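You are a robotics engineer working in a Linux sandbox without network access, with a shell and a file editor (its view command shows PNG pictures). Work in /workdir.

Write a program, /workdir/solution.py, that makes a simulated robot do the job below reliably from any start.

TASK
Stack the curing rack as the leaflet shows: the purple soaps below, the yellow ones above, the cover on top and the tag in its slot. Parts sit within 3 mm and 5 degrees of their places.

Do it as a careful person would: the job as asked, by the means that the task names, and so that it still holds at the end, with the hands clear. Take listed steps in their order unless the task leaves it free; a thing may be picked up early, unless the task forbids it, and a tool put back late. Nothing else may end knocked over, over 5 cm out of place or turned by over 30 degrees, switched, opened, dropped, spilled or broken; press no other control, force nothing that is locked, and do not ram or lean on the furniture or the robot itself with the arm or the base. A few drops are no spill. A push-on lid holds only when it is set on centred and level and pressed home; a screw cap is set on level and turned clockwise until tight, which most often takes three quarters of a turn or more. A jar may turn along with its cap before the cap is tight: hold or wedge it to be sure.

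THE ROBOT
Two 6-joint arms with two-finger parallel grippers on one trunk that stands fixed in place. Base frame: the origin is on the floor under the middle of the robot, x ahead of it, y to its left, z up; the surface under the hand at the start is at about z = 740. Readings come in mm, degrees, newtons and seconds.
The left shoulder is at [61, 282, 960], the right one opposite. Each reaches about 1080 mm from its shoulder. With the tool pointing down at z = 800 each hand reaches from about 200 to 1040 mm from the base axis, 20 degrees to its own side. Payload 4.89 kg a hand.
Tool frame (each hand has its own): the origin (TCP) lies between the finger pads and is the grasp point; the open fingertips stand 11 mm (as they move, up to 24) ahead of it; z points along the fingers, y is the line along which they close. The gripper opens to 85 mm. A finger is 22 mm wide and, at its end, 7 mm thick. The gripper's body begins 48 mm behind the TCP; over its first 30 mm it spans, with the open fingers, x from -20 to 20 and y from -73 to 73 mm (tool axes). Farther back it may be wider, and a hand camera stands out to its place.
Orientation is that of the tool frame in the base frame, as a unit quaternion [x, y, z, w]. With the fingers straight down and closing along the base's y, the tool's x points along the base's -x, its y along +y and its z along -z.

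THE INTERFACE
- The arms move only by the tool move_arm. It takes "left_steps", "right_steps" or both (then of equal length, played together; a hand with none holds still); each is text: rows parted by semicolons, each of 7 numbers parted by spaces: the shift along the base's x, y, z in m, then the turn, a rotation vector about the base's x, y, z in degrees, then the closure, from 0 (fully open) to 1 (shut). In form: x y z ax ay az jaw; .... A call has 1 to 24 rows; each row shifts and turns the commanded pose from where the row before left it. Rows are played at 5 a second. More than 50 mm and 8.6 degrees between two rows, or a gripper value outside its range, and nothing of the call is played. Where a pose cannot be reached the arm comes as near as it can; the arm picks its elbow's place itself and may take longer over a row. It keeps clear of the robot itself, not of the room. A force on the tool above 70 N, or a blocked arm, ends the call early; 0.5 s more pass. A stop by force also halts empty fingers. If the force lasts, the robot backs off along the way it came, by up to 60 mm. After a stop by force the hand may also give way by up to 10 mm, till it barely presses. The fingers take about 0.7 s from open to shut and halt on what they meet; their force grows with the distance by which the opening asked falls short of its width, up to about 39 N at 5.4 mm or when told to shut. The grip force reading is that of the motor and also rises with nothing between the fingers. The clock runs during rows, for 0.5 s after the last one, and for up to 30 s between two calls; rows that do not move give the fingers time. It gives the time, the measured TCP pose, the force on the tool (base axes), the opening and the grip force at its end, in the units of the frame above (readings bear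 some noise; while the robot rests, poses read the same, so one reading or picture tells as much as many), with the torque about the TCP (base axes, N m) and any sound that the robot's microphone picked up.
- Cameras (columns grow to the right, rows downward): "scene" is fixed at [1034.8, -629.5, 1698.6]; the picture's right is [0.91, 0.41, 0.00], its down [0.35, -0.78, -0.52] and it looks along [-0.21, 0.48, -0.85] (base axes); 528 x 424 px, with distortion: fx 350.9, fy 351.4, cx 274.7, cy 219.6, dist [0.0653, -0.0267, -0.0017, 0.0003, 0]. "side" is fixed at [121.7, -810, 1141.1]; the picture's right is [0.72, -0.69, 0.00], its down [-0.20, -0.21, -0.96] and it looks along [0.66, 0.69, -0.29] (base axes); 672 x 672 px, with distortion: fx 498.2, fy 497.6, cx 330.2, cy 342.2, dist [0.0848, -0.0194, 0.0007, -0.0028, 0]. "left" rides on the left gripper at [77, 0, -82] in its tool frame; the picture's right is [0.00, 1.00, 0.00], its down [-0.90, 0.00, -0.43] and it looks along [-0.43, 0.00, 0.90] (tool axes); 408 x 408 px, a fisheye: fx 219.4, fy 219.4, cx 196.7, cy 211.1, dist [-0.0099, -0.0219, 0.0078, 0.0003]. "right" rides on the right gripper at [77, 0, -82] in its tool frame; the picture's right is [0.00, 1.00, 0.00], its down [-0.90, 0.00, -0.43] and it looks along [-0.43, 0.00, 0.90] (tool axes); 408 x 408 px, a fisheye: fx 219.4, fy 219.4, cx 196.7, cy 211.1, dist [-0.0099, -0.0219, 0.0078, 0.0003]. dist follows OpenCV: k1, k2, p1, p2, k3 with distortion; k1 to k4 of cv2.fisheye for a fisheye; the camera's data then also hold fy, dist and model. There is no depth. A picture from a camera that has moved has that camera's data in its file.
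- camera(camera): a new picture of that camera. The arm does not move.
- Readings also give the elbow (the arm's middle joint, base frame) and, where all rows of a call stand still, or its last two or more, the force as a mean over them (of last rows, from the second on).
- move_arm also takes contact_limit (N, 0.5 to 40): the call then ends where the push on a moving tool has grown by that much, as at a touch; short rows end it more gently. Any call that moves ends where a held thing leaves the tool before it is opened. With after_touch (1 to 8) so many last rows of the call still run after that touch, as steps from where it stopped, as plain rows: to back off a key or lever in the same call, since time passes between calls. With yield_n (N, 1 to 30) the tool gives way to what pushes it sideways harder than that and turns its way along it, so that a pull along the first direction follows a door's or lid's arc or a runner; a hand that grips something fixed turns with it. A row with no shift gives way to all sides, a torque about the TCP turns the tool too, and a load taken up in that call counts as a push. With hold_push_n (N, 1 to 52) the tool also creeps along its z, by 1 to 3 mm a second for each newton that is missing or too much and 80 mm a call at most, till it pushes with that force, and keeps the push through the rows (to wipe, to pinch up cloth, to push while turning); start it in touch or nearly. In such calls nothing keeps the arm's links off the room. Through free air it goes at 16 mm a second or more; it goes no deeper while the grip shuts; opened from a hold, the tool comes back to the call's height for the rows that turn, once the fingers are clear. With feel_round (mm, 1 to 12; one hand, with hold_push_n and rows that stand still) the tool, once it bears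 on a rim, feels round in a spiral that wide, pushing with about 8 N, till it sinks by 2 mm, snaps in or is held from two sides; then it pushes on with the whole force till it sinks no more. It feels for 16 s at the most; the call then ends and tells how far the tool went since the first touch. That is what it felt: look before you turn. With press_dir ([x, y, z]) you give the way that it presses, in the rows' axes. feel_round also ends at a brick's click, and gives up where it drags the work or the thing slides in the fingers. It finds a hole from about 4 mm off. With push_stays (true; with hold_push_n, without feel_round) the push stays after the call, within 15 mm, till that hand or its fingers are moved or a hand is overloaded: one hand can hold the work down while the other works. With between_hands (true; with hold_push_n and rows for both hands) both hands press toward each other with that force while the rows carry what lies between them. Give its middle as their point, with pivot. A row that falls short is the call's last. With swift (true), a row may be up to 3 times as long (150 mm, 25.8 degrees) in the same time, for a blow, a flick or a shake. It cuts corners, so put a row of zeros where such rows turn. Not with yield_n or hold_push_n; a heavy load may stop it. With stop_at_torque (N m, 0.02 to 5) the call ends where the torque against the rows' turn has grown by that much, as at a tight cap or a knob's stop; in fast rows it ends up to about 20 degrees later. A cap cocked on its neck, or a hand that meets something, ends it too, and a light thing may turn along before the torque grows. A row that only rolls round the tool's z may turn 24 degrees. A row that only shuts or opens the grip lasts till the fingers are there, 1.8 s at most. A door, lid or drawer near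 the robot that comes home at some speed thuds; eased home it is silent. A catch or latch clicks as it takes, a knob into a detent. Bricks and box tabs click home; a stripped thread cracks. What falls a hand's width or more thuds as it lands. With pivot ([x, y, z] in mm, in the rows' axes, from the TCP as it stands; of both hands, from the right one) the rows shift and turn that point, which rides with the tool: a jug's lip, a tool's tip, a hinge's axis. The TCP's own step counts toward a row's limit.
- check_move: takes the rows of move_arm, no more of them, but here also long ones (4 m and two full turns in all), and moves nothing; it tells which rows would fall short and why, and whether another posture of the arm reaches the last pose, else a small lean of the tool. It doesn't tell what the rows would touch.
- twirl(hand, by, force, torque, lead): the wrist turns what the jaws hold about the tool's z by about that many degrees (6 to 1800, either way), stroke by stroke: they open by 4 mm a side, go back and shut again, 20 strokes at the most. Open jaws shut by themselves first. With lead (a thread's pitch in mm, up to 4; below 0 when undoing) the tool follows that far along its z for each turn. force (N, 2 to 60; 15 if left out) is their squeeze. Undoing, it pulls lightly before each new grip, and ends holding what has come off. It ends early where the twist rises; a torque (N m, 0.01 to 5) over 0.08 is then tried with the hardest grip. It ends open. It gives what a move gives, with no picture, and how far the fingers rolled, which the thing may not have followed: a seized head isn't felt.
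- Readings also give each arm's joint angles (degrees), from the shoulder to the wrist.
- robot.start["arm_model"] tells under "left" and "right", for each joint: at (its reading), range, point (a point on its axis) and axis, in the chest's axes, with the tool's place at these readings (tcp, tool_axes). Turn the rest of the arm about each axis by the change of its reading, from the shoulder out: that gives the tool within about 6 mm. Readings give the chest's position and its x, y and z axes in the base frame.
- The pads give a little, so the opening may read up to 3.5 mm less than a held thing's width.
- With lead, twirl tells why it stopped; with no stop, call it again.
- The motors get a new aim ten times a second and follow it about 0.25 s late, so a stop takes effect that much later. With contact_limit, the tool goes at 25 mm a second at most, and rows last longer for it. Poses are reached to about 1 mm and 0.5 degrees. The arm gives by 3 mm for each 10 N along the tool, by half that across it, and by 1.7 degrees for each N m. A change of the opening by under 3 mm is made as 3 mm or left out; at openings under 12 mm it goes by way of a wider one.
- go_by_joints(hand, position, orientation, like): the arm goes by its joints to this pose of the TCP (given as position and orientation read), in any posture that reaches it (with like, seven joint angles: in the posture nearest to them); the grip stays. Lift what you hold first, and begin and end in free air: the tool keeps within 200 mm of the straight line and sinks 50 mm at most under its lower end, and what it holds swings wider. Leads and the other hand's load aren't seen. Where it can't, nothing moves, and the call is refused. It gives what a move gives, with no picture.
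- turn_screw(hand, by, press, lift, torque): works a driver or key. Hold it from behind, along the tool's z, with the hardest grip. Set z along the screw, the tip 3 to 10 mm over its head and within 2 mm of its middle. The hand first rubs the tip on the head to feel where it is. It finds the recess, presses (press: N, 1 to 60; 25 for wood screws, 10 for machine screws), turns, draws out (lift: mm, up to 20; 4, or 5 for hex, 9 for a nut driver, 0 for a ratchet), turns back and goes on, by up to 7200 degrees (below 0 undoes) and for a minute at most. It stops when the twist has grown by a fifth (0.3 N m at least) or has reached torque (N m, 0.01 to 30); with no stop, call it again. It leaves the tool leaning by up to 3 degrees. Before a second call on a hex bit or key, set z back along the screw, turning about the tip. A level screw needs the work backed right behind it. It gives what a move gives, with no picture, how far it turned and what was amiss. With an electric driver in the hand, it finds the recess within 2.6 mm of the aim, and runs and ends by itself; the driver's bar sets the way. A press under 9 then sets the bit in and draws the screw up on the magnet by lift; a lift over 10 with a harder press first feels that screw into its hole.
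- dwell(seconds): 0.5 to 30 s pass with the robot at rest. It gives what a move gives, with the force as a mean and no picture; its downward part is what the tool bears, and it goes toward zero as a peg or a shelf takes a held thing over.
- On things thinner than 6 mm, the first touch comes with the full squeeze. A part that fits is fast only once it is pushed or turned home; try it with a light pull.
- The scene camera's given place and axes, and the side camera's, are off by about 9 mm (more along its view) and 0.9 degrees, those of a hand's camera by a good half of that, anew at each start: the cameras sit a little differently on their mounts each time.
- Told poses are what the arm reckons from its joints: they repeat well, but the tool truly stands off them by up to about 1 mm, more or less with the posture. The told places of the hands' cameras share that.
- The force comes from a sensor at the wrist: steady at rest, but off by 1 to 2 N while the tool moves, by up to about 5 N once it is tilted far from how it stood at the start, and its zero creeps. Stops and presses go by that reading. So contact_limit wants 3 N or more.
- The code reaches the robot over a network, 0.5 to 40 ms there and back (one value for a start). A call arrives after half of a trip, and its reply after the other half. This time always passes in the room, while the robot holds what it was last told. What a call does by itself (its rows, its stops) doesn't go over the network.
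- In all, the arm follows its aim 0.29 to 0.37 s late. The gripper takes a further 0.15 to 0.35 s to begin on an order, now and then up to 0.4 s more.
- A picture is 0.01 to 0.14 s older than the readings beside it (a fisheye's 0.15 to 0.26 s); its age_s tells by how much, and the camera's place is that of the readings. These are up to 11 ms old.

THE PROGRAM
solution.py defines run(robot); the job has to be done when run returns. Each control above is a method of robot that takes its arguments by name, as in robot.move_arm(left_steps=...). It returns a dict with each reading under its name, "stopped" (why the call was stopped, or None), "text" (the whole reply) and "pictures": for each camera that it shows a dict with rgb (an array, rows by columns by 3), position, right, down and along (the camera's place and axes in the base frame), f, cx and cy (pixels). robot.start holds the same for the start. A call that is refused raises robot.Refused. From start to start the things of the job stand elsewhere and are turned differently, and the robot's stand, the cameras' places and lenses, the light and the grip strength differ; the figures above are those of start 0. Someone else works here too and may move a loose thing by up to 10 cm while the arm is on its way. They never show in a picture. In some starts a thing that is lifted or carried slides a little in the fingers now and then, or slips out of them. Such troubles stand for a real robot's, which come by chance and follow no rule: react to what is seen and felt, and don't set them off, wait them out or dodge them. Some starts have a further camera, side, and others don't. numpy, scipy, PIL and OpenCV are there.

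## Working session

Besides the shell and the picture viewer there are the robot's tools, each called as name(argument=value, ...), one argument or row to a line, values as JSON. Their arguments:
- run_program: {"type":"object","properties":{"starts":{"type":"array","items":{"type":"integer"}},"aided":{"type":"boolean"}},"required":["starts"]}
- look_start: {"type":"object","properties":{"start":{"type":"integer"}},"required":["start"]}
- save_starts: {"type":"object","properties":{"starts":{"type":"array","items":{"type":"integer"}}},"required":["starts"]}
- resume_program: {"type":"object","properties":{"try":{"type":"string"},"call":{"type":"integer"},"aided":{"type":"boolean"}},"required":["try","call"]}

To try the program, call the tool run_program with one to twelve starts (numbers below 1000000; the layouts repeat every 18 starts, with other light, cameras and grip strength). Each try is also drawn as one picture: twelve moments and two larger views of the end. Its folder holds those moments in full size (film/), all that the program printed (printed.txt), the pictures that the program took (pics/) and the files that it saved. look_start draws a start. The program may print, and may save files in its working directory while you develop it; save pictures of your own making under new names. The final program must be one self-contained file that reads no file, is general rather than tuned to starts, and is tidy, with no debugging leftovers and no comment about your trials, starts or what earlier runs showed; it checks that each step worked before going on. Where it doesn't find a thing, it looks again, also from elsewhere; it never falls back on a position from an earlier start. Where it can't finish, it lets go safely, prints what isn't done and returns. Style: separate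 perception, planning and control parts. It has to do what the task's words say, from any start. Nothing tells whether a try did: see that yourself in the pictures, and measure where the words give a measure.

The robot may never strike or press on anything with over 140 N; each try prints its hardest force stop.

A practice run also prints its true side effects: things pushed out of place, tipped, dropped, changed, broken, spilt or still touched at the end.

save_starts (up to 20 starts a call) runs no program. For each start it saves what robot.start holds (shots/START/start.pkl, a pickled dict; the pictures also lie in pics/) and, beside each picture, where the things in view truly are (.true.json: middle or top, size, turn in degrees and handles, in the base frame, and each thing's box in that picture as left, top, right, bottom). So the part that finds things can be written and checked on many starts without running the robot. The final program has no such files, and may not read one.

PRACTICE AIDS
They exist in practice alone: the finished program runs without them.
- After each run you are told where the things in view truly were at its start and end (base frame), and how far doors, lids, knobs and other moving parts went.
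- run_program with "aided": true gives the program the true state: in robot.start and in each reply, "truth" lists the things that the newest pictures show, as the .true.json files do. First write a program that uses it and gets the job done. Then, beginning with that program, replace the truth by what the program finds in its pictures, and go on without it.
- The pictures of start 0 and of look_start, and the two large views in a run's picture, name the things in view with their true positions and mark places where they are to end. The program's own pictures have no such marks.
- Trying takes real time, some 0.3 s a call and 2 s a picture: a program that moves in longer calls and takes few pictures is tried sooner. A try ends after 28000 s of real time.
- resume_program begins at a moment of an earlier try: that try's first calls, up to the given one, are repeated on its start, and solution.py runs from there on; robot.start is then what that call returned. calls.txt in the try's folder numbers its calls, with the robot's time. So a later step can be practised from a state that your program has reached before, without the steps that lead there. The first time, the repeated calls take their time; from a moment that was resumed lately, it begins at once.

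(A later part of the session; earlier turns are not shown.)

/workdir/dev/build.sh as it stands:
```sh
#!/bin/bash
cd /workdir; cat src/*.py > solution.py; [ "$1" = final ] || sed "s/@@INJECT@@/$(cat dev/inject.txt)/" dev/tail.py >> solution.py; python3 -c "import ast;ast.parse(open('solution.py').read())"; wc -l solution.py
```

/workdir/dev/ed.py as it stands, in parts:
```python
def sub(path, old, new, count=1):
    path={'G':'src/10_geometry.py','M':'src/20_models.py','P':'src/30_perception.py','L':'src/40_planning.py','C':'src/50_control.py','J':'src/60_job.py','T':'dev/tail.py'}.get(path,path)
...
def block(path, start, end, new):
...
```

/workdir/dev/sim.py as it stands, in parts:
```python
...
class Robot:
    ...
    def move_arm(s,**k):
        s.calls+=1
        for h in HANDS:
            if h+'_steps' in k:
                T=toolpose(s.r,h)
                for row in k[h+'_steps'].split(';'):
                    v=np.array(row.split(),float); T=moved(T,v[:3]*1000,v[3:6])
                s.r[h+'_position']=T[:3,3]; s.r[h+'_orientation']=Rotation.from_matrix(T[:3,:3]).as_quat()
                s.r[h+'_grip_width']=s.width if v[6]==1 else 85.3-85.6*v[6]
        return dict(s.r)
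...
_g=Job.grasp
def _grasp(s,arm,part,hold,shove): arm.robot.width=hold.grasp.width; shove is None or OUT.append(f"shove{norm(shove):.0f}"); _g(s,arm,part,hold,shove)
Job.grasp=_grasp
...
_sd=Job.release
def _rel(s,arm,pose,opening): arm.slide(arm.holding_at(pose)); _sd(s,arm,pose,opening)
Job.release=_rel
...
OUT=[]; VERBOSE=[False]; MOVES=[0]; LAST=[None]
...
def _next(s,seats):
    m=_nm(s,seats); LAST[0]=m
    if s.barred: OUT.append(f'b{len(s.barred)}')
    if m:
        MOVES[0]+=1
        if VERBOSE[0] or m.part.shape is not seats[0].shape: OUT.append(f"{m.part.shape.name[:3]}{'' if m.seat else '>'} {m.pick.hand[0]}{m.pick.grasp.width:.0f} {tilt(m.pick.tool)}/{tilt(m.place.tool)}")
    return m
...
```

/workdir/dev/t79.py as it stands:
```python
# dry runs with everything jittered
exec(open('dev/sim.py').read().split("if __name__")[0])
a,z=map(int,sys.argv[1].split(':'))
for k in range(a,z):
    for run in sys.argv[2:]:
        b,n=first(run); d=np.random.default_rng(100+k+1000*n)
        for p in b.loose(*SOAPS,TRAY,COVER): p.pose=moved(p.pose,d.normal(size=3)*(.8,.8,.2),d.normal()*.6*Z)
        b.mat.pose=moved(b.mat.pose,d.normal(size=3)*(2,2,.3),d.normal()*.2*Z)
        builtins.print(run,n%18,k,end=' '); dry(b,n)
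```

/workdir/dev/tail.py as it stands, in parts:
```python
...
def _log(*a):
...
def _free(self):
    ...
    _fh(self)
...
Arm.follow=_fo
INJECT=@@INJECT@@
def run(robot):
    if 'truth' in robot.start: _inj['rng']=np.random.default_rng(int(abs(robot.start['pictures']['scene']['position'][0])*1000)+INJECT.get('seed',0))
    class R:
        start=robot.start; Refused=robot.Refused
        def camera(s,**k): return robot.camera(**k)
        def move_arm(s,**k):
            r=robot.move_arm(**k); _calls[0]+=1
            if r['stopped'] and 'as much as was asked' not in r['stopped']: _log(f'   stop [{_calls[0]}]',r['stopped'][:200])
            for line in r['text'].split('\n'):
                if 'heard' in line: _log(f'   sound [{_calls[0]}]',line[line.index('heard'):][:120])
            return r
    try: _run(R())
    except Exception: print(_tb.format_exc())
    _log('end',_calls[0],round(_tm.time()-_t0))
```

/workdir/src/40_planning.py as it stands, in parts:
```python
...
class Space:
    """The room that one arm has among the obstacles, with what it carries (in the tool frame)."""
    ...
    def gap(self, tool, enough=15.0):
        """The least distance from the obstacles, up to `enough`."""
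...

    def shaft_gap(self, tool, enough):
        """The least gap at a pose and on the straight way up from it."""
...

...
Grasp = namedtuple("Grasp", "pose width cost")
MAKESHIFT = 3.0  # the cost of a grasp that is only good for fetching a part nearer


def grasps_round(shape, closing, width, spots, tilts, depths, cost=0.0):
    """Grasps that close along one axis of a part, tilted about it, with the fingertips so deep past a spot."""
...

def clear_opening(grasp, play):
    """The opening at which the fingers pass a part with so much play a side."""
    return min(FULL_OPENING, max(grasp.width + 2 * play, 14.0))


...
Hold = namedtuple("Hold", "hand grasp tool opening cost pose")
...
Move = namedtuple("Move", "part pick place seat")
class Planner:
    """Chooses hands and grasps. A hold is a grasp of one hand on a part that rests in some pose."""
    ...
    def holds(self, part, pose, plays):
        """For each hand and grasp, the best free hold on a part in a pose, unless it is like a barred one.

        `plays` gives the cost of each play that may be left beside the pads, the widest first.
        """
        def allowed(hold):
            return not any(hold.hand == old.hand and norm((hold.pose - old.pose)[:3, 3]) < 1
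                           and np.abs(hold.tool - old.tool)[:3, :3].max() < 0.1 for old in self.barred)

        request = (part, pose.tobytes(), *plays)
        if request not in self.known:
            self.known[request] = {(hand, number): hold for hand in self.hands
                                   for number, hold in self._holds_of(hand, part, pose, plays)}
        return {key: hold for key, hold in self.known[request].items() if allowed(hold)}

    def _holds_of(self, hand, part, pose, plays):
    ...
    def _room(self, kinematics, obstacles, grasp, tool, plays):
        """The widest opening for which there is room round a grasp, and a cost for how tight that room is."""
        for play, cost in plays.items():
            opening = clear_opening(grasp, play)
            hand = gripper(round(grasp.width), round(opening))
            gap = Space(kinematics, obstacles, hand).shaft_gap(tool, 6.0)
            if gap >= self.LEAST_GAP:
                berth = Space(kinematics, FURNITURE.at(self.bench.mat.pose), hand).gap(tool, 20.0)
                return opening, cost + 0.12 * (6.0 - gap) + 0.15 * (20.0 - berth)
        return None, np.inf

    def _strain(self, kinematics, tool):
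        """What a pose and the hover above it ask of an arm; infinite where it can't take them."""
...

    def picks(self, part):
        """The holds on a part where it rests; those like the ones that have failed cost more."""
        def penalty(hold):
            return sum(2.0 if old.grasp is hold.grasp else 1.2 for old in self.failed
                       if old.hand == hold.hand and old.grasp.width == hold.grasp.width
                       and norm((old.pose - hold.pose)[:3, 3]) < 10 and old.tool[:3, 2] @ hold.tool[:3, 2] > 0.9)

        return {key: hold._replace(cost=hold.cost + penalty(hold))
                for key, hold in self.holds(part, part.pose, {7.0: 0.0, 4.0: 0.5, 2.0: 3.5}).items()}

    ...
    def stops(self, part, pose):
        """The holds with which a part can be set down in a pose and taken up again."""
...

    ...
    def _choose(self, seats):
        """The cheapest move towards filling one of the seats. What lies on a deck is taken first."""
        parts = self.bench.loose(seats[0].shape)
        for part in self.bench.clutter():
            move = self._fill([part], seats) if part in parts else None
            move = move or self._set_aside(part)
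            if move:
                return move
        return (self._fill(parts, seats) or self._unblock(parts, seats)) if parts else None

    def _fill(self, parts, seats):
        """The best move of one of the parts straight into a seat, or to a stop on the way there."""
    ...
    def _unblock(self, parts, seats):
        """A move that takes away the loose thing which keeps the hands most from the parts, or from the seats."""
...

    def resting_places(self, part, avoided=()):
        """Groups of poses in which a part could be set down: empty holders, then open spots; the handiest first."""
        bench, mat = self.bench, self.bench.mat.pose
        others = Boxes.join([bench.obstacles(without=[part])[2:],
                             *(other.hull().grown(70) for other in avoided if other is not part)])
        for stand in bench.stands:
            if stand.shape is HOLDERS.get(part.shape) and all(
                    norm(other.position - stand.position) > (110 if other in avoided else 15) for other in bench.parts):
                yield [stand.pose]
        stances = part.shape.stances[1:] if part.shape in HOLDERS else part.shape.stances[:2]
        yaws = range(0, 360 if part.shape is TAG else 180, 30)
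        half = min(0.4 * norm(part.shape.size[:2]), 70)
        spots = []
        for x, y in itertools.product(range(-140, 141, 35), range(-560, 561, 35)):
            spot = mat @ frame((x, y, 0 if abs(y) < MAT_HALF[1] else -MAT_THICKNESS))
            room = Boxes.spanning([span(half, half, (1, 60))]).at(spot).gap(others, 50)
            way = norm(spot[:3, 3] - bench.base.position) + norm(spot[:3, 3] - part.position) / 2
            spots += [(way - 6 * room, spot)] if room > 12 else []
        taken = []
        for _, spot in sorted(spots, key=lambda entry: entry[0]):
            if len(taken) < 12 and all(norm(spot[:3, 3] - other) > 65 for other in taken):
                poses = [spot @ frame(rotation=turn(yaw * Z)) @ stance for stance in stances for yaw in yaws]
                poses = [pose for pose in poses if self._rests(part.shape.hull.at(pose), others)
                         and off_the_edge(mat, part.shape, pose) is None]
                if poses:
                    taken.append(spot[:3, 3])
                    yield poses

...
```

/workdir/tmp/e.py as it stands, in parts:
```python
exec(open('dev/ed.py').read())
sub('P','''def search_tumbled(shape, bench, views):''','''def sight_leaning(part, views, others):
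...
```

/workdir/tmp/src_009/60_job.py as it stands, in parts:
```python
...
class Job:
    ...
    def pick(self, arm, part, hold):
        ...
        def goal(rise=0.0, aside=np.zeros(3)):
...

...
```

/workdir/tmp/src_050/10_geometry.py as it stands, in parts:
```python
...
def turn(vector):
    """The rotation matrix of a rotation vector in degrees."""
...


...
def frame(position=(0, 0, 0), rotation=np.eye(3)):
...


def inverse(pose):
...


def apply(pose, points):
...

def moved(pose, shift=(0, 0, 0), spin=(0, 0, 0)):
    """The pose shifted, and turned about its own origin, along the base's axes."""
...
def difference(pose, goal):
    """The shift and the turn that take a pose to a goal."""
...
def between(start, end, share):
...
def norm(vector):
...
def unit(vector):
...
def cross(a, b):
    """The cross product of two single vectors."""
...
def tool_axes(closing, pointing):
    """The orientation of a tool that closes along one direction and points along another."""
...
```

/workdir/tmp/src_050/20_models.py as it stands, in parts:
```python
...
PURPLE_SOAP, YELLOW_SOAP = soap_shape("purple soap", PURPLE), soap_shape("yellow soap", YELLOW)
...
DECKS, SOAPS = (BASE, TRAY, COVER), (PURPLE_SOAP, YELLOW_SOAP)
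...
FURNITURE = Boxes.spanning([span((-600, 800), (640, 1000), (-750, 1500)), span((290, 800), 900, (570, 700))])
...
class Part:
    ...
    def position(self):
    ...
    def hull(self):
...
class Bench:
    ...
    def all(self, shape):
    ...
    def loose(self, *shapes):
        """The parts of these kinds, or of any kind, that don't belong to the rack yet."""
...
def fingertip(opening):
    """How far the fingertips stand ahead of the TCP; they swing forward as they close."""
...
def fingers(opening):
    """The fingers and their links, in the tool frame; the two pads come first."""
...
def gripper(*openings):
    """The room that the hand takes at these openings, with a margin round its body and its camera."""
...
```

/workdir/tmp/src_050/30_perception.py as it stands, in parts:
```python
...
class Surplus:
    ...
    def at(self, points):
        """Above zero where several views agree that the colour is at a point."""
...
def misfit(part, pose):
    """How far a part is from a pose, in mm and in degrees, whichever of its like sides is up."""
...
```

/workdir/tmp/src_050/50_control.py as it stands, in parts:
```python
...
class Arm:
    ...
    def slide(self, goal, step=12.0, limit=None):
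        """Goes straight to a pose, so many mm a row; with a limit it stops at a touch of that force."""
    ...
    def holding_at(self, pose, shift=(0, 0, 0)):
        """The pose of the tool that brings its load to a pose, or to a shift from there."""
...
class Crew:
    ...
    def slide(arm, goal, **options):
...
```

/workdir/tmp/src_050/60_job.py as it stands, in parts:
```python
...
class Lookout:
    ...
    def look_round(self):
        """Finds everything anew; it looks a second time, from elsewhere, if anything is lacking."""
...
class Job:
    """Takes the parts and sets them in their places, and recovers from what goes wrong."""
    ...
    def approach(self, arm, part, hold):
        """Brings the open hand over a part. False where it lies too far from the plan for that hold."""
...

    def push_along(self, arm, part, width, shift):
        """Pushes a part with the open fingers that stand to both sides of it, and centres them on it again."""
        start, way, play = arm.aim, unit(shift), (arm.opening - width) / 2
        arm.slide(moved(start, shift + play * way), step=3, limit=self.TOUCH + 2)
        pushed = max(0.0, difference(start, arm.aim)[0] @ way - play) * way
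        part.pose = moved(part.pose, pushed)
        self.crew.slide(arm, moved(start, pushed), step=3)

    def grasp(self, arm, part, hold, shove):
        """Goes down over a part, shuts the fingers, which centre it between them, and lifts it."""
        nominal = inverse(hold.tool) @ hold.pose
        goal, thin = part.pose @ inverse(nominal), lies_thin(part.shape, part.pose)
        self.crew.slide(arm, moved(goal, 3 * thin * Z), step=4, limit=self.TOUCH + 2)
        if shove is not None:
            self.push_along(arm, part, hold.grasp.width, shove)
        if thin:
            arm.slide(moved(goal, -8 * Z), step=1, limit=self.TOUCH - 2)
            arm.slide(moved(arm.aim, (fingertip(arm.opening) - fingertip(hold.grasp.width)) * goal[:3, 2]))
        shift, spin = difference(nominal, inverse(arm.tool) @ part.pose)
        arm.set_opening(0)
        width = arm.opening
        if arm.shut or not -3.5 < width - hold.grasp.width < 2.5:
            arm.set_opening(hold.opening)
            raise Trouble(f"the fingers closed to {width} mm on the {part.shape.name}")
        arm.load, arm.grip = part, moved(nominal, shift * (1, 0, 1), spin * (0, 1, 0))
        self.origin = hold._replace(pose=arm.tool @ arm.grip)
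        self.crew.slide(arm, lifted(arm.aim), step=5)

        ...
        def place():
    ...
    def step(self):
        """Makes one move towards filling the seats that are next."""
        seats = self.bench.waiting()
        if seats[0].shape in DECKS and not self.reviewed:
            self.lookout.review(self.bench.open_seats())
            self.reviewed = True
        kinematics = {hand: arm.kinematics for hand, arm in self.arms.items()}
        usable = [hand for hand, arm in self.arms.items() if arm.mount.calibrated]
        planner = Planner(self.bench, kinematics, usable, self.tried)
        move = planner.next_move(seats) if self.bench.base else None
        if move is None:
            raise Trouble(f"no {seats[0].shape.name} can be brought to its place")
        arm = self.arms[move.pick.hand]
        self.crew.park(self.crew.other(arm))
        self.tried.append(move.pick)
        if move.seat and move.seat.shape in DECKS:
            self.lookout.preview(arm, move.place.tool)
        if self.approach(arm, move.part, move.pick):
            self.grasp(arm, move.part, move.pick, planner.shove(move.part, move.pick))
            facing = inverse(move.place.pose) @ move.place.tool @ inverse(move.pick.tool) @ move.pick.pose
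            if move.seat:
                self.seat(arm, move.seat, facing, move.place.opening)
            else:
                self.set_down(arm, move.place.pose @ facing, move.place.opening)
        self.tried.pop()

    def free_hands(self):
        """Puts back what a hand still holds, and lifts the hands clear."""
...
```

```bash
cd /workdir && python3 - <<'EOF'
exec(open('dev/ed.py').read())
sub('L','''MAKESHIFT = 3.0  # the cost of a grasp that is only good for fetching a part nearer
''','''MAKESHIFT = 3.0  # the cost of a grasp that is only good for fetching a part nearer
PUSH = Grasp(None, 0.0, 0.0)  # stands for the shut fingers behind a part
STANDOFF = 6.0  # how far behind it they come down
''')
sub('L','''def clear_opening(grasp, play):''','''def pushers(part, way, floor):
    """Poses of the shut fingers behind a part, with their tips at a height, ready to push it along a level way."""
    for lean, side in itertools.product((0, 15, -15, 30, -30), (1, -1)):
        axes = turn(lean * cross(way, Z)) @ tool_axes(side * way, -Z)
        tool = frame(part.position - fingertip(0) * axes[:, 2], axes)
        tool = moved(tool, (floor - fingers(0).at(tool).corners()[:, 2].min()) * Z)
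        while gripper(0).at(tool).gap(part.hull(), STANDOFF) < STANDOFF:
            tool = moved(tool, -way)
        yield tool


def clear_opening(grasp, play):''')
sub('L','''        def allowed(hold):
            return not any(hold.hand == old.hand and norm((hold.pose - old.pose)[:3, 3]) < 1
                           and np.abs(hold.tool - old.tool)[:3, :3].max() < 0.1 for old in self.barred)

''','')
sub('L','''if allowed(hold)}
''','''if self._allowed(hold)}

    def _allowed(self, hold):
        return not any(hold.hand == old.hand and norm((hold.pose - old.pose)[:3, 3]) < 1
                       and np.abs(hold.tool - old.tool)[:3, :3].max() < 0.1 for old in self.barred)
''')
sub('L','''    def picks(self, part):
        """The holds on a part where it rests; those like the ones that have failed cost more."""
        def penalty(hold):
            return sum(2.0 if old.grasp is hold.grasp else 1.2 for old in self.failed
                       if old.hand == hold.hand and old.grasp.width == hold.grasp.width
                       and norm((old.pose - hold.pose)[:3, 3]) < 10 and old.tool[:3, 2] @ hold.tool[:3, 2] > 0.9)

        return {key: hold._replace(cost=hold.cost + penalty(hold))
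''','''    def _penalty(self, hold):
        """What a hold costs more for being like those that have failed."""
        return sum(2.0 if old.grasp is hold.grasp else 1.2 for old in self.failed
                   if old.hand == hold.hand and old.grasp.width == hold.grasp.width
                   and norm((old.pose - hold.pose)[:3, 3]) < 10 and old.tool[:3, 2] @ hold.tool[:3, 2] > 0.9)

    def picks(self, part):
        """The holds on a part where it rests."""
        return {key: hold._replace(cost=hold.cost + self._penalty(hold))
''')
sub('L','''        return (self._fill(parts, seats) or self._unblock(parts, seats)) if parts else None
''','''        return (self._fill(parts, seats) or self._unblock(parts, seats) or self._free(parts)) if parts else None
''')
sub('L','''    def resting_places(self, part, avoided=()):''','''    def _free(self, parts):
        """A push that brings a flat soap, which no hand can take, to where one can."""
        stuck = [part for part in parts if part.shape in SOAPS and abs(part.pose[2, 1]) > 0.9 and not self.picks(part)]
        moves = [move for part, axis, distance in itertools.product(stuck, (X, -X, Z, -Z), (35, 55))
                 for move in self._pushes(part, unit(part.pose[:3, :3] @ axis * (1, 1, 0)), distance)
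                 if self._allowed(move.pick) and self._allowed(move.place)]
        return min(moves, key=lambda move: move.pick.cost + self._penalty(move.pick) + move.place.cost, default=None)

    def _pushes(self, part, way, distance):
        """The moves that push a part along a level way, if it can be taken at the end; the more ways, the better."""
        pose = moved(part.pose, distance * way)
        takes = self.stops(part, pose) if self._slides(part, way, distance) else {}
        for hand, tool in itertools.product(self.hands, pushers(part, way, self.bench.mat.position[2] + 4)):
            kinematics, end = self.kinematics[hand], moved(tool, (STANDOFF + distance) * way)
            space = Space(kinematics, self.obstacles(hand, [part]), gripper(0))
            strain = max(self._strain(kinematics, tool), self._strain(kinematics, end)) if takes else np.inf
            if strain < np.inf and all(space.shaft_gap(between(tool, end, n / 3), 3.0) >= 3 for n in range(4)):
                yield Move(part, Hold(hand, PUSH, tool, 0.0, strain, part.pose),
                           Hold(hand, PUSH, end, 0.0, 10 / len(takes), pose), None)

    def _slides(self, part, way, distance):
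        """Whether a part can slide so far, staying on the bench and meeting neither a thing nor the mat's edge."""
        mat, corners, obstacles = self.bench.mat.pose, part.hull().corners(), self.bench.obstacles([part])
        rides_up = corners[(corners - part.position) @ way > 0, 2].min() > mat[2, 3] - 3
        hulls = [part.hull().at(frame(gone * way)) for gone in np.linspace(0, distance, 5)]
        free = all(hull.gap(things) >= min(hulls[0].gap(things), 2.0) - 1
                   for things in [obstacles[2:]] + ([] if rides_up else [obstacles[:1]]) for hull in hulls[1:])
        return free and (np.abs(apply(inverse(mat), part.position + distance * way)[:2]) < (150, 540)).all()

    def resting_places(self, part, avoided=()):''')
sub('J','''    def push_along(self, arm, part, width, shift):
        """Pushes a part with the open fingers that stand to both sides of it, and centres them on it again."""
        start, way, play = arm.aim, unit(shift), (arm.opening - width) / 2
''','''    def push_along(self, arm, part, play, shift):
        """Pushes a part with a finger that stands so far behind it, and backs off by as much again."""
        start, way = arm.aim, unit(shift)
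''')
sub('J','''    def grasp(self, arm, part, hold, shove):''','''    def nudge(self, arm, part, hold, goal):
        """Goes down behind a part with the shut fingers, pushes it to a pose and looks where it has come to lie."""
        self.crew.slide(arm, part.pose @ inverse(hold.pose) @ hold.tool, step=4, limit=self.TOUCH)
        self.push_along(arm, part, STANDOFF, difference(hold.pose, goal)[0])
        self.free_hands()
        self.lookout.look_round()

    def grasp(self, arm, part, hold, shove):''')
sub('J','''self.push_along(arm, part, hold.grasp.width, shove)''','''self.push_along(arm, part, (arm.opening - hold.grasp.width) / 2, shove)''')
sub('J','''        if self.approach(arm, move.part, move.pick):
            self.grasp''','''        there = self.approach(arm, move.part, move.pick)
        if there and move.pick.grasp is PUSH:
            self.nudge(arm, move.part, move.pick, move.place.pose)
        elif there:
            self.grasp''')
s=open('dev/sim.py').read()
s=s.replace("if VERBOSE[0] or m.part.shape is not seats[0].shape:","if m.pick.grasp is PUSH: OUT.append(f'PUSH{m.part.position[:2].round()}{(m.place.pose-m.pick.pose)[:2,3].round()}{m.pick.tool[:3,2].round(2)}')\n        elif VERBOSE[0] or m.part.shape is not seats[0].shape:")
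s=s.replace("s.r[h+'_grip_width']=s.width if v[6]==1 else","s.r[h+'_grip_width']=(s.width or 0) if v[6]==1 else")
s=s.replace("arm.robot.width=hold.grasp.width; shove is None or OUT.append(f\"shove{norm(shove):.0f}\"); _g(s,arm,part,hold,shove)","arm.robot.width=hold.grasp.width; shove is None or OUT.append(f\"shove{norm(shove):.0f}\"); _g(s,arm,part,hold,shove)")
s=s.replace("def _rel(s,arm,pose,opening): arm.slide(arm.holding_at(pose)); _sd(s,arm,pose,opening)","def _rel(s,arm,pose,opening): arm.slide(arm.holding_at(pose)); _sd(s,arm,pose,opening); arm.robot.width=0")
open('dev/sim.py','w').write(s)
EOF
sed -n '/^class Sighting/,/^def find_base/p' src/30_perception.py; sed -n '/^class View/,/^class Scene/p' src/30_perception.py
export OMP_NUM_THREADS=1 OPENBLAS_NUM_THREADS=1
(python3 dev/sim.py -v 037_start207 > tmp/k0.txt 2>&1 & python3 dev/t79.py 2:3 047_start225 > tmp/k1.txt 2>&1; wait); cat tmp/k0.txt tmp/k1.txt; grep -c ok tmp/j0.txt tmp/j1.txt; grep -v " ok " tmp/j0.txt tmp/j1.txt | cut -c1-100
```

```text
class Sighting(namedtuple("Sighting", "shape pose edges colour count")):
    """A fitted pose, and how well the part's edges and its colour bear it out."""

    @property
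    def merit(self):
        return self.edges + self.colour / 2

    @property
    def convincing(self):
        return self.merit > 0.85 or (self.edges > (0.3 if self.shape is TAG else 0.52) and self.colour > 0.2)

    @property
    def plausible(self):
        """Whether it is good enough for a part that was expected just there; the tag's edge shows little colour."""
        coloured = self.colour > 0.35 or self.shape is TAG
        return self.convincing or (self.edges > 0.3 and self.colour > 0.6) or (self.edges > 0.45 and coloured)

    @property
    def refuted(self):
        """Whether enough of the part was in view to say that it is not there."""
        return self.count > 200 and not self.plausible and self.shape is not TAG


def sight(part, views, others, spread, axes=np.eye(3)):
    """Fits a part to views, from where it is believed to be and by a wider search, and keeps the better."""
    if not views:
        return Sighting(part.shape, part.pose, 0.0, 0.0, 0)
    others = [other for other in others if other is not part]
    sightings = []
    for search_ in (False, True):
        pose, share, count = fit(part, views, others, spread, axes, search_)
        if part.shape is POST:
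            pose = moved(part.pose, pose[:3, 3] - part.position, np.degrees(cross(part.pose[:3, 2], pose[:3, 2])))
        sightings.append(Sighting(part.shape, pose, share, likeness(Part(part.shape, pose), views, others), count))
    return max(sightings, key=lambda sighting: sighting.merit)


def find_base(mat, views):
class View:
    """One picture. For a hand's camera it also knows where the hand's own fingers hide things."""

    FIELD = np.radians(59.0)

    def __init__(self, picture, mount, tool=None, opening=FULL_OPENING, wide=False):
        axes = np.column_stack([picture["right"], picture["down"], picture["along"]])
        told = frame(picture["position"], Rotation.from_matrix(axes).as_matrix())
        self.told = told if tool is None else mount.riding(told, tool)
        self.mount, self.tool = mount, tool
        self.focal = np.array([picture["f"], picture.get("fy", picture["f"])], float)
        self.centre = np.array([picture["cx"], picture["cy"]], float)
        self.fisheye = picture.get("model") == "fisheye"
        self.lens = np.concatenate([np.ravel(picture.get("dist", [])), np.zeros(5)])[:5]
        rgb = np.asarray(picture["rgb"], np.float32)
        self.colours = colour_maps(rgb, mount.casts, wide)
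        self.tones = cv2.GaussianBlur(np.sqrt(rgb + 10), (0, 0), 0.7)
        self.own = Boxes.join([] if tool is None else [fingers(round(opening)).at(tool), PALM.at(tool)])

    @property
    def pose(self):
        return self.told @ self.mount.pose()

    @property
    def eye(self):
        return self.pose[:3, 3]

    def project(self, points, pose=None):
        """The pixels of points; far outside the picture for those that are out of view."""
        pose = self.pose if pose is None else pose
        local = (points - pose[:3, 3]) @ pose[:3, :3]
        off_axis = np.maximum(norm(local[..., :2]), 1e-9)
        angle = np.arctan2(off_axis, local[..., 2])
        k = self.lens
        if self.fisheye:
            s = angle ** 2
            radius = angle * (1 + s * (k[0] + s * (k[1] + s * (k[2] + s * k[3]))))
        else:
            s = np.tan(np.minimum(angle, 0.9)) ** 2
            radius = np.where(angle < 0.9, np.sqrt(s) * (1 + s * (k[0] + s * (k[1] + s * k[4]))), 10.0)
        return self.centre + self.focal * local[..., :2] * (radius / off_axis)[..., None]

    def rays(self, step):
        """The directions of every so many pixels of a hand camera's picture."""
        height, width = self.tones.shape[:2]
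        grid = np.stack(np.meshgrid(np.arange(0, width, step), np.arange(0, height, step)), -1) + (step - 1) / 2
        flat, angles = (grid - self.centre) / self.focal, np.linspace(0, 1.4, 100)
        angle = np.interp(norm(flat), angles * np.polyval([*self.lens[3::-1], 1], angles ** 2), angles)[..., None]
        return np.concatenate([unit(flat) * np.sin(angle), np.cos(angle)], -1) @ self.pose[:3, :3].T

    def covers(self, points, margin=2.0):
        """Which points lie in the picture and are not behind the hand's own fingers."""
        pixels, rays = self.project(points), unit(points - self.eye)
        size = np.array(self.tones.shape[1::-1])
        inside = (pixels > 3).all(1) & (pixels < size - 4).all(1) & (rays @ self.pose[:3, 2] > np.cos(self.FIELD))
        hidden = self.own.grown(margin).cast(self.eye, rays, np.zeros(len(self.own.half), bool))[0]
        return inside & (hidden > norm(points - self.eye))

    def open_area(self):
        """A mask of the pixels that show the room and not the hand."""
        height, width = self.tones.shape[:2]
        mask = np.ones((height, width), np.float32)
        if self.tool is not None:
            pixels = np.stack(np.meshgrid(np.arange(width), np.arange(height)), -1)
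            mask[norm((pixels - self.centre) / self.focal) > self.FIELD - 0.03] = 0
            weights = np.linspace(0, 1, 5)[:, None, None, None]
            for corners in self.own.grown(3.0).corners().reshape(-1, 8, 3):
                points = (corners[:, None] * weights + corners * (1 - weights)).reshape(-1, 3)
                cv2.fillConvexPoly(mask, cv2.convexHull(self.project(points).astype(np.int32)), 0)
        return mask


class Scene:
037_start207 ok 23 109s tag l2 7/0 | pur l26 0/0 | pur> l58 15/15 | pur l80 45/45 | PUSH[753. 412.][-7. 55.][ 0.  0. -1.] | pur> l58 4/15 | pur r80 45/45 | pur> l58 17/25 | pur l80 55/35 | pos l20 0/0 | pos r20 0/0 | pos r20 15/15 | pos l20 15/15 | tra l26 0/0 | yel r26 0/0 | yel r80 13/15 | yel r80 55/35 | yel r80 65/25 | pos l20 0/0 | pos r20 0/0 | pos r20 15/15 | pos l20 15/15 | cov r79 15/15
047_start225 9 2 ok 23 111s PUSH[821. 405.][ 11. -54.][-0.05  0.25 -0.97]
tmp/j0.txt:36
tmp/j1.txt:35
tmp/j1.txt:047_start225 9 2 FAIL 4 108s !no purple soap can be brought to its place.@ | !no purple s
```

```bash
cd /workdir && python3 - <<'EOF'
exec(open('dev/ed.py').read())
sub('L','''                berth = Space(kinematics, FURNITURE.at(self.bench.mat.pose), hand).gap(tool, 20.0)
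                return opening, cost + 0.12 * (6.0 - gap) + 0.15 * (20.0 - berth)
        return None, np.inf
''','''                return opening, cost + 0.12 * (6.0 - gap) + self._nearness(kinematics, hand, tool)
        return None, np.inf

    def _nearness(self, kinematics, hand, tool):
        """A cost for how close a pose brings an arm to the furniture."""
        return 0.15 * (20.0 - Space(kinematics, FURNITURE.at(self.bench.mat.pose), hand).gap(tool, 20.0))
''')
block('L','    def _pushes(self','    def resting_places','''    def _pushes(self, part, way, distance):
        """The moves that push a part along a level way; the more holds there are on it at the end, the better."""
        pose = moved(part.pose, distance * way)
        takes = self.stops(part, pose) if self._slides(part, way, distance) else {}
        for hand in self.hands if takes else []:
            kinematics = self.kinematics[hand]
            space = Space(kinematics, self.obstacles(hand, [part]), gripper(0))
            for start in pushers(part, way, self.bench.mat.position[2] + 4):
                tools = [moved(start, along * way) for along in np.linspace(0, STANDOFF + distance, 4)]
                cost = max(self._strain(kinematics, tool) + self._nearness(kinematics, space.hand, tool)
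                           for tool in tools)
                if cost < np.inf and all(space.shaft_gap(tool, 3.0) >= 3.0 for tool in tools):
                    yield Move(part, Hold(hand, PUSH, start, 0.0, cost, part.pose),
                               Hold(hand, PUSH, tools[-1], 0.0, 10 / len(takes), pose), None)

    def _slides(self, part, way, distance):
        """Whether a part can slide so far, staying on the bench and meeting neither a thing nor the mat's edge."""
        mat, corners, obstacles = self.bench.mat.pose, part.hull().corners(), self.bench.obstacles([part])
        rides_up = corners[(corners - part.position) @ way > 0, 2].min() > mat[2, 3] - 3
        hulls = [part.hull().at(frame(along * way)) for along in np.linspace(0, distance, 5)]
        free = all(hull.gap(things) >= min(hulls[0].gap(things), 2.0) - 1
                   for things in [obstacles[2:]] + ([] if rides_up else [obstacles[:1]]) for hull in hulls[1:])
        return free and (np.abs(apply(inverse(mat), part.position + distance * way)[:2]) < (150, 540)).all()

''')
sub('T','''INJECT=@@INJECT@@
''','''INJECT=@@INJECT@@
_pushed=[]; _ch=Planner._choose; _nu=Job.nudge
def _choose(self,seats):
    if len(_pushed)<INJECT.get('push',0):
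        parts=sorted((p for p in self.bench.loose(*SOAPS) if p not in _pushed),key=lambda p:-abs(p.position[1]-self.bench.mat.position[1])-200*(p.shape is PURPLE_SOAP))
        self.picks=lambda p: {}
        m=next(filter(None,(self._free([p]) for p in parts)),None); del self.picks
        if m: return m
        _pushed.extend([None]*9)
    return _ch(self,seats)
Planner._choose=_choose
def _nudge(self,arm,part,hold,goal):
    _pushed.append(part); before=part.pose; _log('PUSH',part.shape.name,before[:3,3].round(1),'by',(goal-hold.pose)[:3,3].round(1),'pointing',hold.tool[:3,2])
    _nu(self,arm,part,hold,goal)
    p=min(self.bench.all(part.shape),key=lambda p:norm(p.position-goal[:3,3])); _log('PUSHED',p is part,(p.position-before[:3,3]).round(1),'off',np.round(misfit(p,goal),1))
Job.nudge=_nudge
''')
EOF
cat dev/inject.txt; tail -n 12 dev/tail.py; cat dev/brief.sh
export OMP_NUM_THREADS=1 OPENBLAS_NUM_THREADS=1
(python3 dev/sim.py 037_start207 > tmp/k0.txt 2>&1 & python3 dev/t79.py 2:3 047_start225 > tmp/k1.txt 2>&1; wait); cat tmp/k0.txt tmp/k1.txt
```

```text
{'*':[0.2],'tag':[0.6,0],'tray':[0.7,0],'cover':[0.7,0],'seed':1}
    class R:
        start=robot.start; Refused=robot.Refused
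        def camera(s,**k): return robot.camera(**k)
        def move_arm(s,**k):
            r=robot.move_arm(**k); _calls[0]+=1
            if r['stopped'] and 'as much as was asked' not in r['stopped']: _log(f'   stop [{_calls[0]}]',r['stopped'][:200])
            for line in r['text'].split('\n'):
                if 'heard' in line: _log(f'   sound [{_calls[0]}]',line[line.index('heard'):][:120])
            return r
    try: _run(R())
    except Exception: print(_tb.format_exc())
    _log('end',_calls[0],round(_tm.time()-_t0))
#!/bin/bash
# brief log: moves, slides, failed lowers, troubles
for r in "$@"; do echo "== $r"; grep -E "^(DROP|move|!!!|stock|calib|end|   (tumbled|lost|new|shifted|stop|sound))|SLID|False|gone\?" runs/$r/log.txt | sed -E 's/ +/ /g; s/\[ /[/g; s/ cpu[0-9]+//' | cut -c1-150; done
037_start207 ok 23 94s PUSH[822. 404.][ 12. -54.][-0.06  0.25 -0.97]
047_start225 9 2 ok 23 94s PUSH[821. 405.][ 11. -54.][-0.05  0.25 -0.97]
```

```bash
cd /workdir && cp dev/inject.txt dev/inject_drops.txt && echo "{'*':[0],'push':3}" > dev/inject.txt && dev/build.sh && mkdir -p tmp/src_059 && cp src/*.py tmp/src_059/
```

```text
2601 solution.py
```

run_program(
  starts=[423,441,419,420,421,424],
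)

```text
start 423: the program ran to its end; ended at 1698 s after 667 calls; force stops 0; side effects: none; picture: runs/059_start423/film.png
truly, at the start (base frame, mm): curing rack base middle [838.0, -28.0, 766.0], turned -90.0 degrees; fresh lavender soap middle [781.0, 260.0, 762.0], turned 176.0 degrees; rack post middle [714.0, 68.0, 795.0], turned -90.0 degrees; fresh lavender soap middle [753.0, 412.0, 760.0], turned 90.0 degrees; rack post middle [714.0, 123.0, 795.0], turned -90.0 degrees; fresh lavender soap middle [822.0, 405.0, 762.0], turned 90.0 degrees; rack post middle [715.0, 178.0, 795.0], turned -90.0 degrees; fresh lavender soap middle [804.0, 332.0, 778.0], turned -93.0 degrees; rack post middle [715.0, 233.0, 795.0], turned -90.0 degrees; fresh lemongrass soap middle [800.0, -208.0, 778.0], turned -87.0 degrees; rack post middle [713.0, -122.0, 795.0], turned -90.0 degrees; fresh lemongrass soap middle [800.0, -268.0, 778.0], turned -92.0 degrees; rack post middle [712.0, -177.0, 795.0], turned -90.0 degrees; fresh lemongrass soap middle [745.0, -446.0, 762.0], turned -95.0 degrees; rack post middle [712.0, -232.0, 795.0], turned -90.0 degrees; fresh lemongrass soap middle [728.0, -358.0, 762.0], turned 176.0 degrees
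truly, at the end (base frame, mm): curing rack base middle [838.0, -28.0, 766.0], turned -90.0 degrees; fresh lavender soap middle [840.0, -51.0, 800.0], turned 90.0 degrees; rack post middle [786.0, 90.0, 818.0], turned -75.0 degrees; fresh lavender soap middle [839.0, -100.0, 800.0], turned -91.0 degrees; rack post middle [893.0, 90.0, 818.0], turned -106.0 degrees; fresh lavender soap middle [840.0, -4.0, 800.0], turned 90.0 degrees; rack post middle [786.0, 90.0, 912.0], turned -76.0 degrees; fresh lavender soap middle [839.0, 45.0, 800.0], turned -90.0 degrees; rack post middle [894.0, 90.0, 912.0], turned -106.0 degrees; fresh lemongrass soap middle [840.0, -52.0, 894.0], turned -90.0 degrees; rack post middle [785.0, -146.0, 818.0], turned -106.0 degrees; fresh lemongrass soap middle [839.0, -100.0, 894.0], turned -90.0 degrees; rack post middle [893.0, -146.0, 818.0], turned -61.0 degrees; fresh lemongrass soap middle [840.0, 44.0, 894.0], turned -90.0 degrees; rack post middle [785.0, -146.0, 912.0], turned -105.0 degrees; fresh lemongrass soap middle [840.0, -3.0, 894.0], turned -91.0 degrees
[667] The rack is stacked.

start 441: the program ran to its end; ended at 1923 s after 763 calls; force stops 0; side effects: none; picture: runs/059_start441/film.png
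truly, at the start (base frame, mm): curing rack base middle [838.0, -27.0, 766.0], turned -90.0 degrees; fresh lavender soap middle [781.0, 260.0, 762.0], turned 176.0 degrees; rack post middle [714.0, 68.0, 795.0], turned -90.0 degrees; fresh lavender soap middle [753.0, 412.0, 760.0], turned 90.0 degrees; rack post middle [714.0, 123.0, 795.0], turned -90.0 degrees; fresh lavender soap middle [822.0, 405.0, 762.0], turned 90.0 degrees; rack post middle [715.0, 178.0, 795.0], turned -90.0 degrees; fresh lavender soap middle [804.0, 333.0, 778.0], turned -93.0 degrees; rack post middle [715.0, 233.0, 795.0], turned -90.0 degrees; fresh lemongrass soap middle [800.0, -207.0, 778.0], turned -87.0 degrees; rack post middle [713.0, -122.0, 795.0], turned -90.0 degrees; fresh lemongrass soap middle [800.0, -267.0, 778.0], turned -92.0 degrees; rack post middle [713.0, -177.0, 795.0], turned -90.0 degrees; fresh lemongrass soap middle [745.0, -446.0, 762.0], turned -95.0 degrees; rack post middle [712.0, -232.0, 795.0], turned -90.0 degrees; fresh lemongrass soap middle [729.0, -358.0, 762.0], turned 176.0 degrees
truly, at the end (base frame, mm): curing rack base middle [838.0, -27.0, 766.0], turned -90.0 degrees; fresh lavender soap middle [839.0, -52.0, 800.0], turned 89.0 degrees; rack post middle [785.0, 90.0, 818.0], turned -76.0 degrees; fresh lavender soap middle [838.0, -100.0, 800.0], turned -90.0 degrees; rack post middle [893.0, 91.0, 818.0], turned -121.0 degrees; fresh lavender soap middle [839.0, -3.0, 800.0], turned -91.0 degrees; rack post middle [785.0, 91.0, 912.0], turned -76.0 degrees; fresh lavender soap middle [838.0, 45.0, 800.0], turned -90.0 degrees; rack post middle [893.0, 91.0, 912.0], turned -106.0 degrees; fresh lemongrass soap middle [838.0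, -52.0, 894.0], turned -90.0 degrees; rack post middle [784.0, -146.0, 818.0], turned -106.0 degrees; fresh lemongrass soap middle [839.0, -100.0, 894.0], turned -90.0 degrees; rack post middle [891.0, -145.0, 818.0], turned -61.0 degrees; fresh lemongrass soap middle [840.0, 45.0, 894.0], turned -90.0 degrees; rack post middle [784.0, -145.0, 912.0], turned -106.0 degrees; fresh lemongrass soap middle [839.0, -4.0, 894.0], turned -91.0 degrees
[679] Trouble: the cover can't be made out in the hand.
[763] The rack is stacked.

start 419: the program ran to its end; ended at 1792 s after 712 calls; force stops 0; side effects: none; picture: runs/059_start419/film.png
truly, at the start (base frame, mm): curing rack base middle [854.0, -65.0, 766.0], turned -90.0 degrees; fresh lavender soap middle [707.0, 301.0, 762.0], turned -168.0 degrees; rack post middle [730.0, 30.0, 795.0], turned -90.0 degrees; fresh lavender soap middle [851.0, 139.0, 762.0], turned -179.0 degrees; rack post middle [730.0, 85.0, 795.0], turned -90.0 degrees; fresh lavender soap middle [805.0, 245.0, 762.0], turned -179.0 degrees; rack post middle [730.0, 140.0, 795.0], turned -90.0 degrees; fresh lavender soap middle [832.0, 333.0, 762.0], turned 73.0 degrees; rack post middle [730.0, 195.0, 795.0], turned -90.0 degrees; fresh lemongrass soap middle [725.0, -417.0, 762.0], turned -179.0 degrees; rack post middle [730.0, -160.0, 795.0], turned -90.0 degrees; fresh lemongrass soap middle [815.0, -267.0, 762.0], turned -179.0 degrees; rack post middle [730.0, -215.0, 795.0], turned -90.0 degrees; fresh lemongrass soap middle [794.0, -377.0, 762.0], turned -179.0 degrees; rack post middle [730.0, -270.0, 795.0], turned -90.0 degrees; fresh lemongrass soap middle [821.0, -463.0, 762.0], turned -179.0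 degrees
truly, at the end (base frame, mm): curing rack base middle [854.0, -65.0, 766.0], turned -90.0 degrees; fresh lavender soap middle [855.0, -41.0, 800.0], turned 90.0 degrees; rack post middle [801.0, 53.0, 818.0], turned -75.0 degrees; fresh lavender soap middle [855.0, -89.0, 800.0], turned 90.0 degrees; rack post middle [909.0, 53.0, 818.0], turned -120.0 degrees; fresh lavender soap middle [855.0, -138.0, 800.0], turned 90.0 degrees; rack post middle [801.0, 53.0, 912.0], turned -75.0 degrees; fresh lavender soap middle [855.0, 7.0, 800.0], turned 90.0 degrees; rack post middle [909.0, 53.0, 912.0], turned -91.0 degrees; fresh lemongrass soap middle [856.0, -137.0, 894.0], turned -90.0 degrees; rack post middle [801.0, -183.0, 818.0], turned -106.0 degrees; fresh lemongrass soap middle [855.0, 7.0, 894.0], turned -90.0 degrees; rack post middle [909.0, -183.0, 818.0], turned -76.0 degrees; fresh lemongrass soap middle [856.0, -89.0, 894.0], turned -90.0 degrees; rack post middle [801.0, -183.0, 912.0], turned -106.0 degrees; fresh lemongrass soap middle [855.0, -41.0, 894.0], turned -90.0 degrees
[712] The rack is stacked.

start 420: the program ran to its end; ended at 2292 s after 904 calls; force stops 0; side effects: none; picture: runs/059_start420/film.png
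truly, at the start (base frame, mm): curing rack base middle [856.0, -16.0, 766.0], turned -92.0 degrees; fresh lavender soap middle [737.0, 316.0, 762.0], turned -147.0 degrees; rack post middle [735.0, 83.0, 795.0], turned -92.0 degrees; fresh lavender soap middle [844.0, 165.0, 762.0], turned 177.0 degrees; rack post middle [736.0, 138.0, 795.0], turned -92.0 degrees; fresh lavender soap middle [832.0, 274.0, 762.0], turned 177.0 degrees; rack post middle [738.0, 193.0, 795.0], turned -92.0 degrees; fresh lavender soap middle [824.0, 399.0, 762.0], turned 104.0 degrees; rack post middle [740.0, 248.0, 795.0], turned -92.0 degrees; fresh lemongrass soap middle [814.0, -194.0, 778.0], turned -89.0 degrees; rack post middle [728.0, -106.0, 795.0], turned -92.0 degrees; fresh lemongrass soap middle [812.0, -254.0, 778.0], turned -94.0 degrees; rack post middle [727.0, -161.0, 795.0], turned -92.0 degrees; fresh lemongrass soap middle [698.0, -370.0, 762.0], turned -160.0 degrees; rack post middle [725.0, -216.0, 795.0], turned -92.0 degrees; fresh lemongrass soap middle [838.0, -376.0, 762.0], turned 177.0 degrees
truly, at the end (base frame, mm): curing rack base middle [856.0, -14.0, 766.0], turned -92.0 degrees; fresh lavender soap middle [856.0, -38.0, 800.0], turned 88.0 degrees; rack post middle [806.0, 106.0, 818.0], turned -77.0 degrees; fresh lavender soap middle [854.0, -86.0, 800.0], turned 89.0 degrees; rack post middle [914.0, 102.0, 818.0], turned -122.0 degrees; fresh lavender soap middle [857.0, 10.0, 800.0], turned 88.0 degrees; rack post middle [806.0, 106.0, 912.0], turned -77.0 degrees; fresh lavender soap middle [859.0, 57.0, 800.0], turned 88.0 degrees; rack post middle [914.0, 102.0, 912.0], turned -107.0 degrees; fresh lemongrass soap middle [855.0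, -38.0, 894.0], turned -92.0 degrees; rack post middle [907.0, -134.0, 818.0], turned -92.0 degrees; fresh lemongrass soap middle [855.0, -86.0, 894.0], turned -92.0 degrees; rack post middle [799.0, -131.0, 818.0], turned -92.0 degrees; fresh lemongrass soap middle [858.0, 58.0, 894.0], turned -92.0 degrees; rack post middle [799.0, -131.0, 912.0], turned -77.0 degrees; fresh lemongrass soap middle [857.0, 10.0, 894.0], turned 88.0 degrees
[523] Trouble: the tray slipped out of the fingers.
[573] Trouble: the tray slipped out of the fingers.
[817] Trouble: the post slipped out of the fingers.
[904] The rack is stacked.

start 421: the program ran to its end; ended at 1838 s after 748 calls; force stops 0; side effects: none; picture: runs/059_start421/film.png
truly, at the start (base frame, mm): curing rack base middle [754.0, 35.0, 766.0], turned -90.0 degrees; fresh lavender soap middle [721.0, 197.0, 778.0], turned -99.0 degrees; rack post middle [630.0, 130.0, 795.0], turned -90.0 degrees; fresh lavender soap middle [715.0, 262.0, 762.0], turned -174.0 degrees; rack post middle [630.0, 185.0, 795.0], turned -90.0 degrees; fresh lavender soap middle [718.0, 335.0, 778.0], turned -89.0 degrees; rack post middle [630.0, 240.0, 795.0], turned -90.0 degrees; fresh lavender soap middle [743.0, 438.0, 762.0], turned 102.0 degrees; rack post middle [630.0, 295.0, 795.0], turned -90.0 degrees; fresh lemongrass soap middle [677.0, -327.0, 762.0], turned -174.0 degrees; rack post middle [630.0, -60.0, 795.0], turned -90.0 degrees; fresh lemongrass soap middle [701.0, -185.0, 762.0], turned -174.0 degrees; rack post middle [630.0, -115.0, 795.0], turned -90.0 degrees; fresh lemongrass soap middle [585.0, -314.0, 761.0], turned -180.0 degrees; rack post middle [630.0, -170.0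, 795.0], turned -90.0 degrees; fresh lemongrass soap middle [729.0, -399.0, 761.0], turned -90.0 degrees
truly, at the end (base frame, mm): curing rack base middle [754.0, 35.0, 766.0], turned -90.0 degrees; fresh lavender soap middle [755.0, 108.0, 800.0], turned -90.0 degrees; rack post middle [701.0, 154.0, 818.0], turned -90.0 degrees; fresh lavender soap middle [754.0, 12.0, 800.0], turned 90.0 degrees; rack post middle [809.0, 153.0, 818.0], turned -75.0 degrees; fresh lavender soap middle [756.0, 60.0, 800.0], turned -90.0 degrees; rack post middle [701.0, 153.0, 912.0], turned -74.0 degrees; fresh lavender soap middle [755.0, -36.0, 800.0], turned 90.0 degrees; rack post middle [809.0, 154.0, 912.0], turned -104.0 degrees; fresh lemongrass soap middle [755.0, 12.0, 894.0], turned -90.0 degrees; rack post middle [701.0, -83.0, 818.0], turned -90.0 degrees; fresh lemongrass soap middle [755.0, 108.0, 894.0], turned -90.0 degrees; rack post middle [809.0, -82.0, 818.0], turned -105.0 degrees; fresh lemongrass soap middle [755.0, 60.0, 894.0], turned -90.0 degrees; rack post middle [701.0, -83.0, 912.0], turned -89.0 degrees; fresh lemongrass soap middle [755.0, -36.0, 894.0], turned -90.0 degrees
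[479] Trouble: the yellow soap can't be made out in the hand.
[748] The rack is stacked.

start 424: the program ran to its end; ended at 1840 s after 732 calls; force stops 0; side effects: none; picture: runs/059_start424/film.png
truly, at the start (base frame, mm): curing rack base middle [804.0, 35.0, 766.0], turned -90.0 degrees; fresh lavender soap middle [652.0, 393.0, 762.0], turned -166.0 degrees; rack post middle [680.0, 130.0, 795.0], turned -90.0 degrees; fresh lavender soap middle [794.0, 254.0, 762.0], turned -178.0 degrees; rack post middle [680.0, 185.0, 795.0], turned -90.0 degrees; fresh lavender soap middle [768.0, 335.0, 778.0], turned -89.0 degrees; rack post middle [680.0, 240.0, 795.0], turned -90.0 degrees; fresh lavender soap middle [792.0, 429.0, 762.0], turned 99.0 degrees; rack post middle [680.0, 295.0, 795.0], turned -90.0 degrees; fresh lemongrass soap middle [768.0, -145.0, 778.0], turned -87.0 degrees; rack post middle [680.0, -60.0, 795.0], turned -90.0 degrees; fresh lemongrass soap middle [734.0, -231.0, 762.0], turned -178.0 degrees; rack post middle [680.0, -115.0, 795.0], turned -90.0 degrees; fresh lemongrass soap middle [666.0, -343.0, 762.0], turned 175.0 degrees; rack post middle [680.0, -170.0, 795.0], turned -90.0 degrees; fresh lemongrass soap middle [768.0, -376.0, 762.0], turned -86.0 degrees
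truly, at the end (base frame, mm): curing rack base middle [804.0, 35.0, 766.0], turned -90.0 degrees; fresh lavender soap middle [805.0, -38.0, 800.0], turned -90.0 degrees; rack post middle [751.0, 153.0, 818.0], turned -75.0 degrees; fresh lavender soap middle [805.0, 60.0, 800.0], turned 90.0 degrees; rack post middle [859.0, 153.0, 818.0], turned -75.0 degrees; fresh lavender soap middle [806.0, 107.0, 800.0], turned -90.0 degrees; rack post middle [751.0, 154.0, 912.0], turned -75.0 degrees; fresh lavender soap middle [805.0, 12.0, 800.0], turned 90.0 degrees; rack post middle [860.0, 153.0, 912.0], turned -19.0 degrees; fresh lemongrass soap middle [804.0, -37.0, 894.0], turned -90.0 degrees; rack post middle [751.0, -83.0, 818.0], turned -89.0 degrees; fresh lemongrass soap middle [806.0, 12.0, 894.0], turned -90.0 degrees; rack post middle [859.0, -82.0, 818.0], turned -106.0 degrees; fresh lemongrass soap middle [805.0, 107.0, 894.0], turned -90.0 degrees; rack post middle [751.0, -83.0, 912.0], turned -105.0 degrees; fresh lemongrass soap middle [805.0, 60.0, 894.0], turned -90.0 degrees
[620] Trouble: the post slipped out of the fingers.
[732] The rack is stacked.
```

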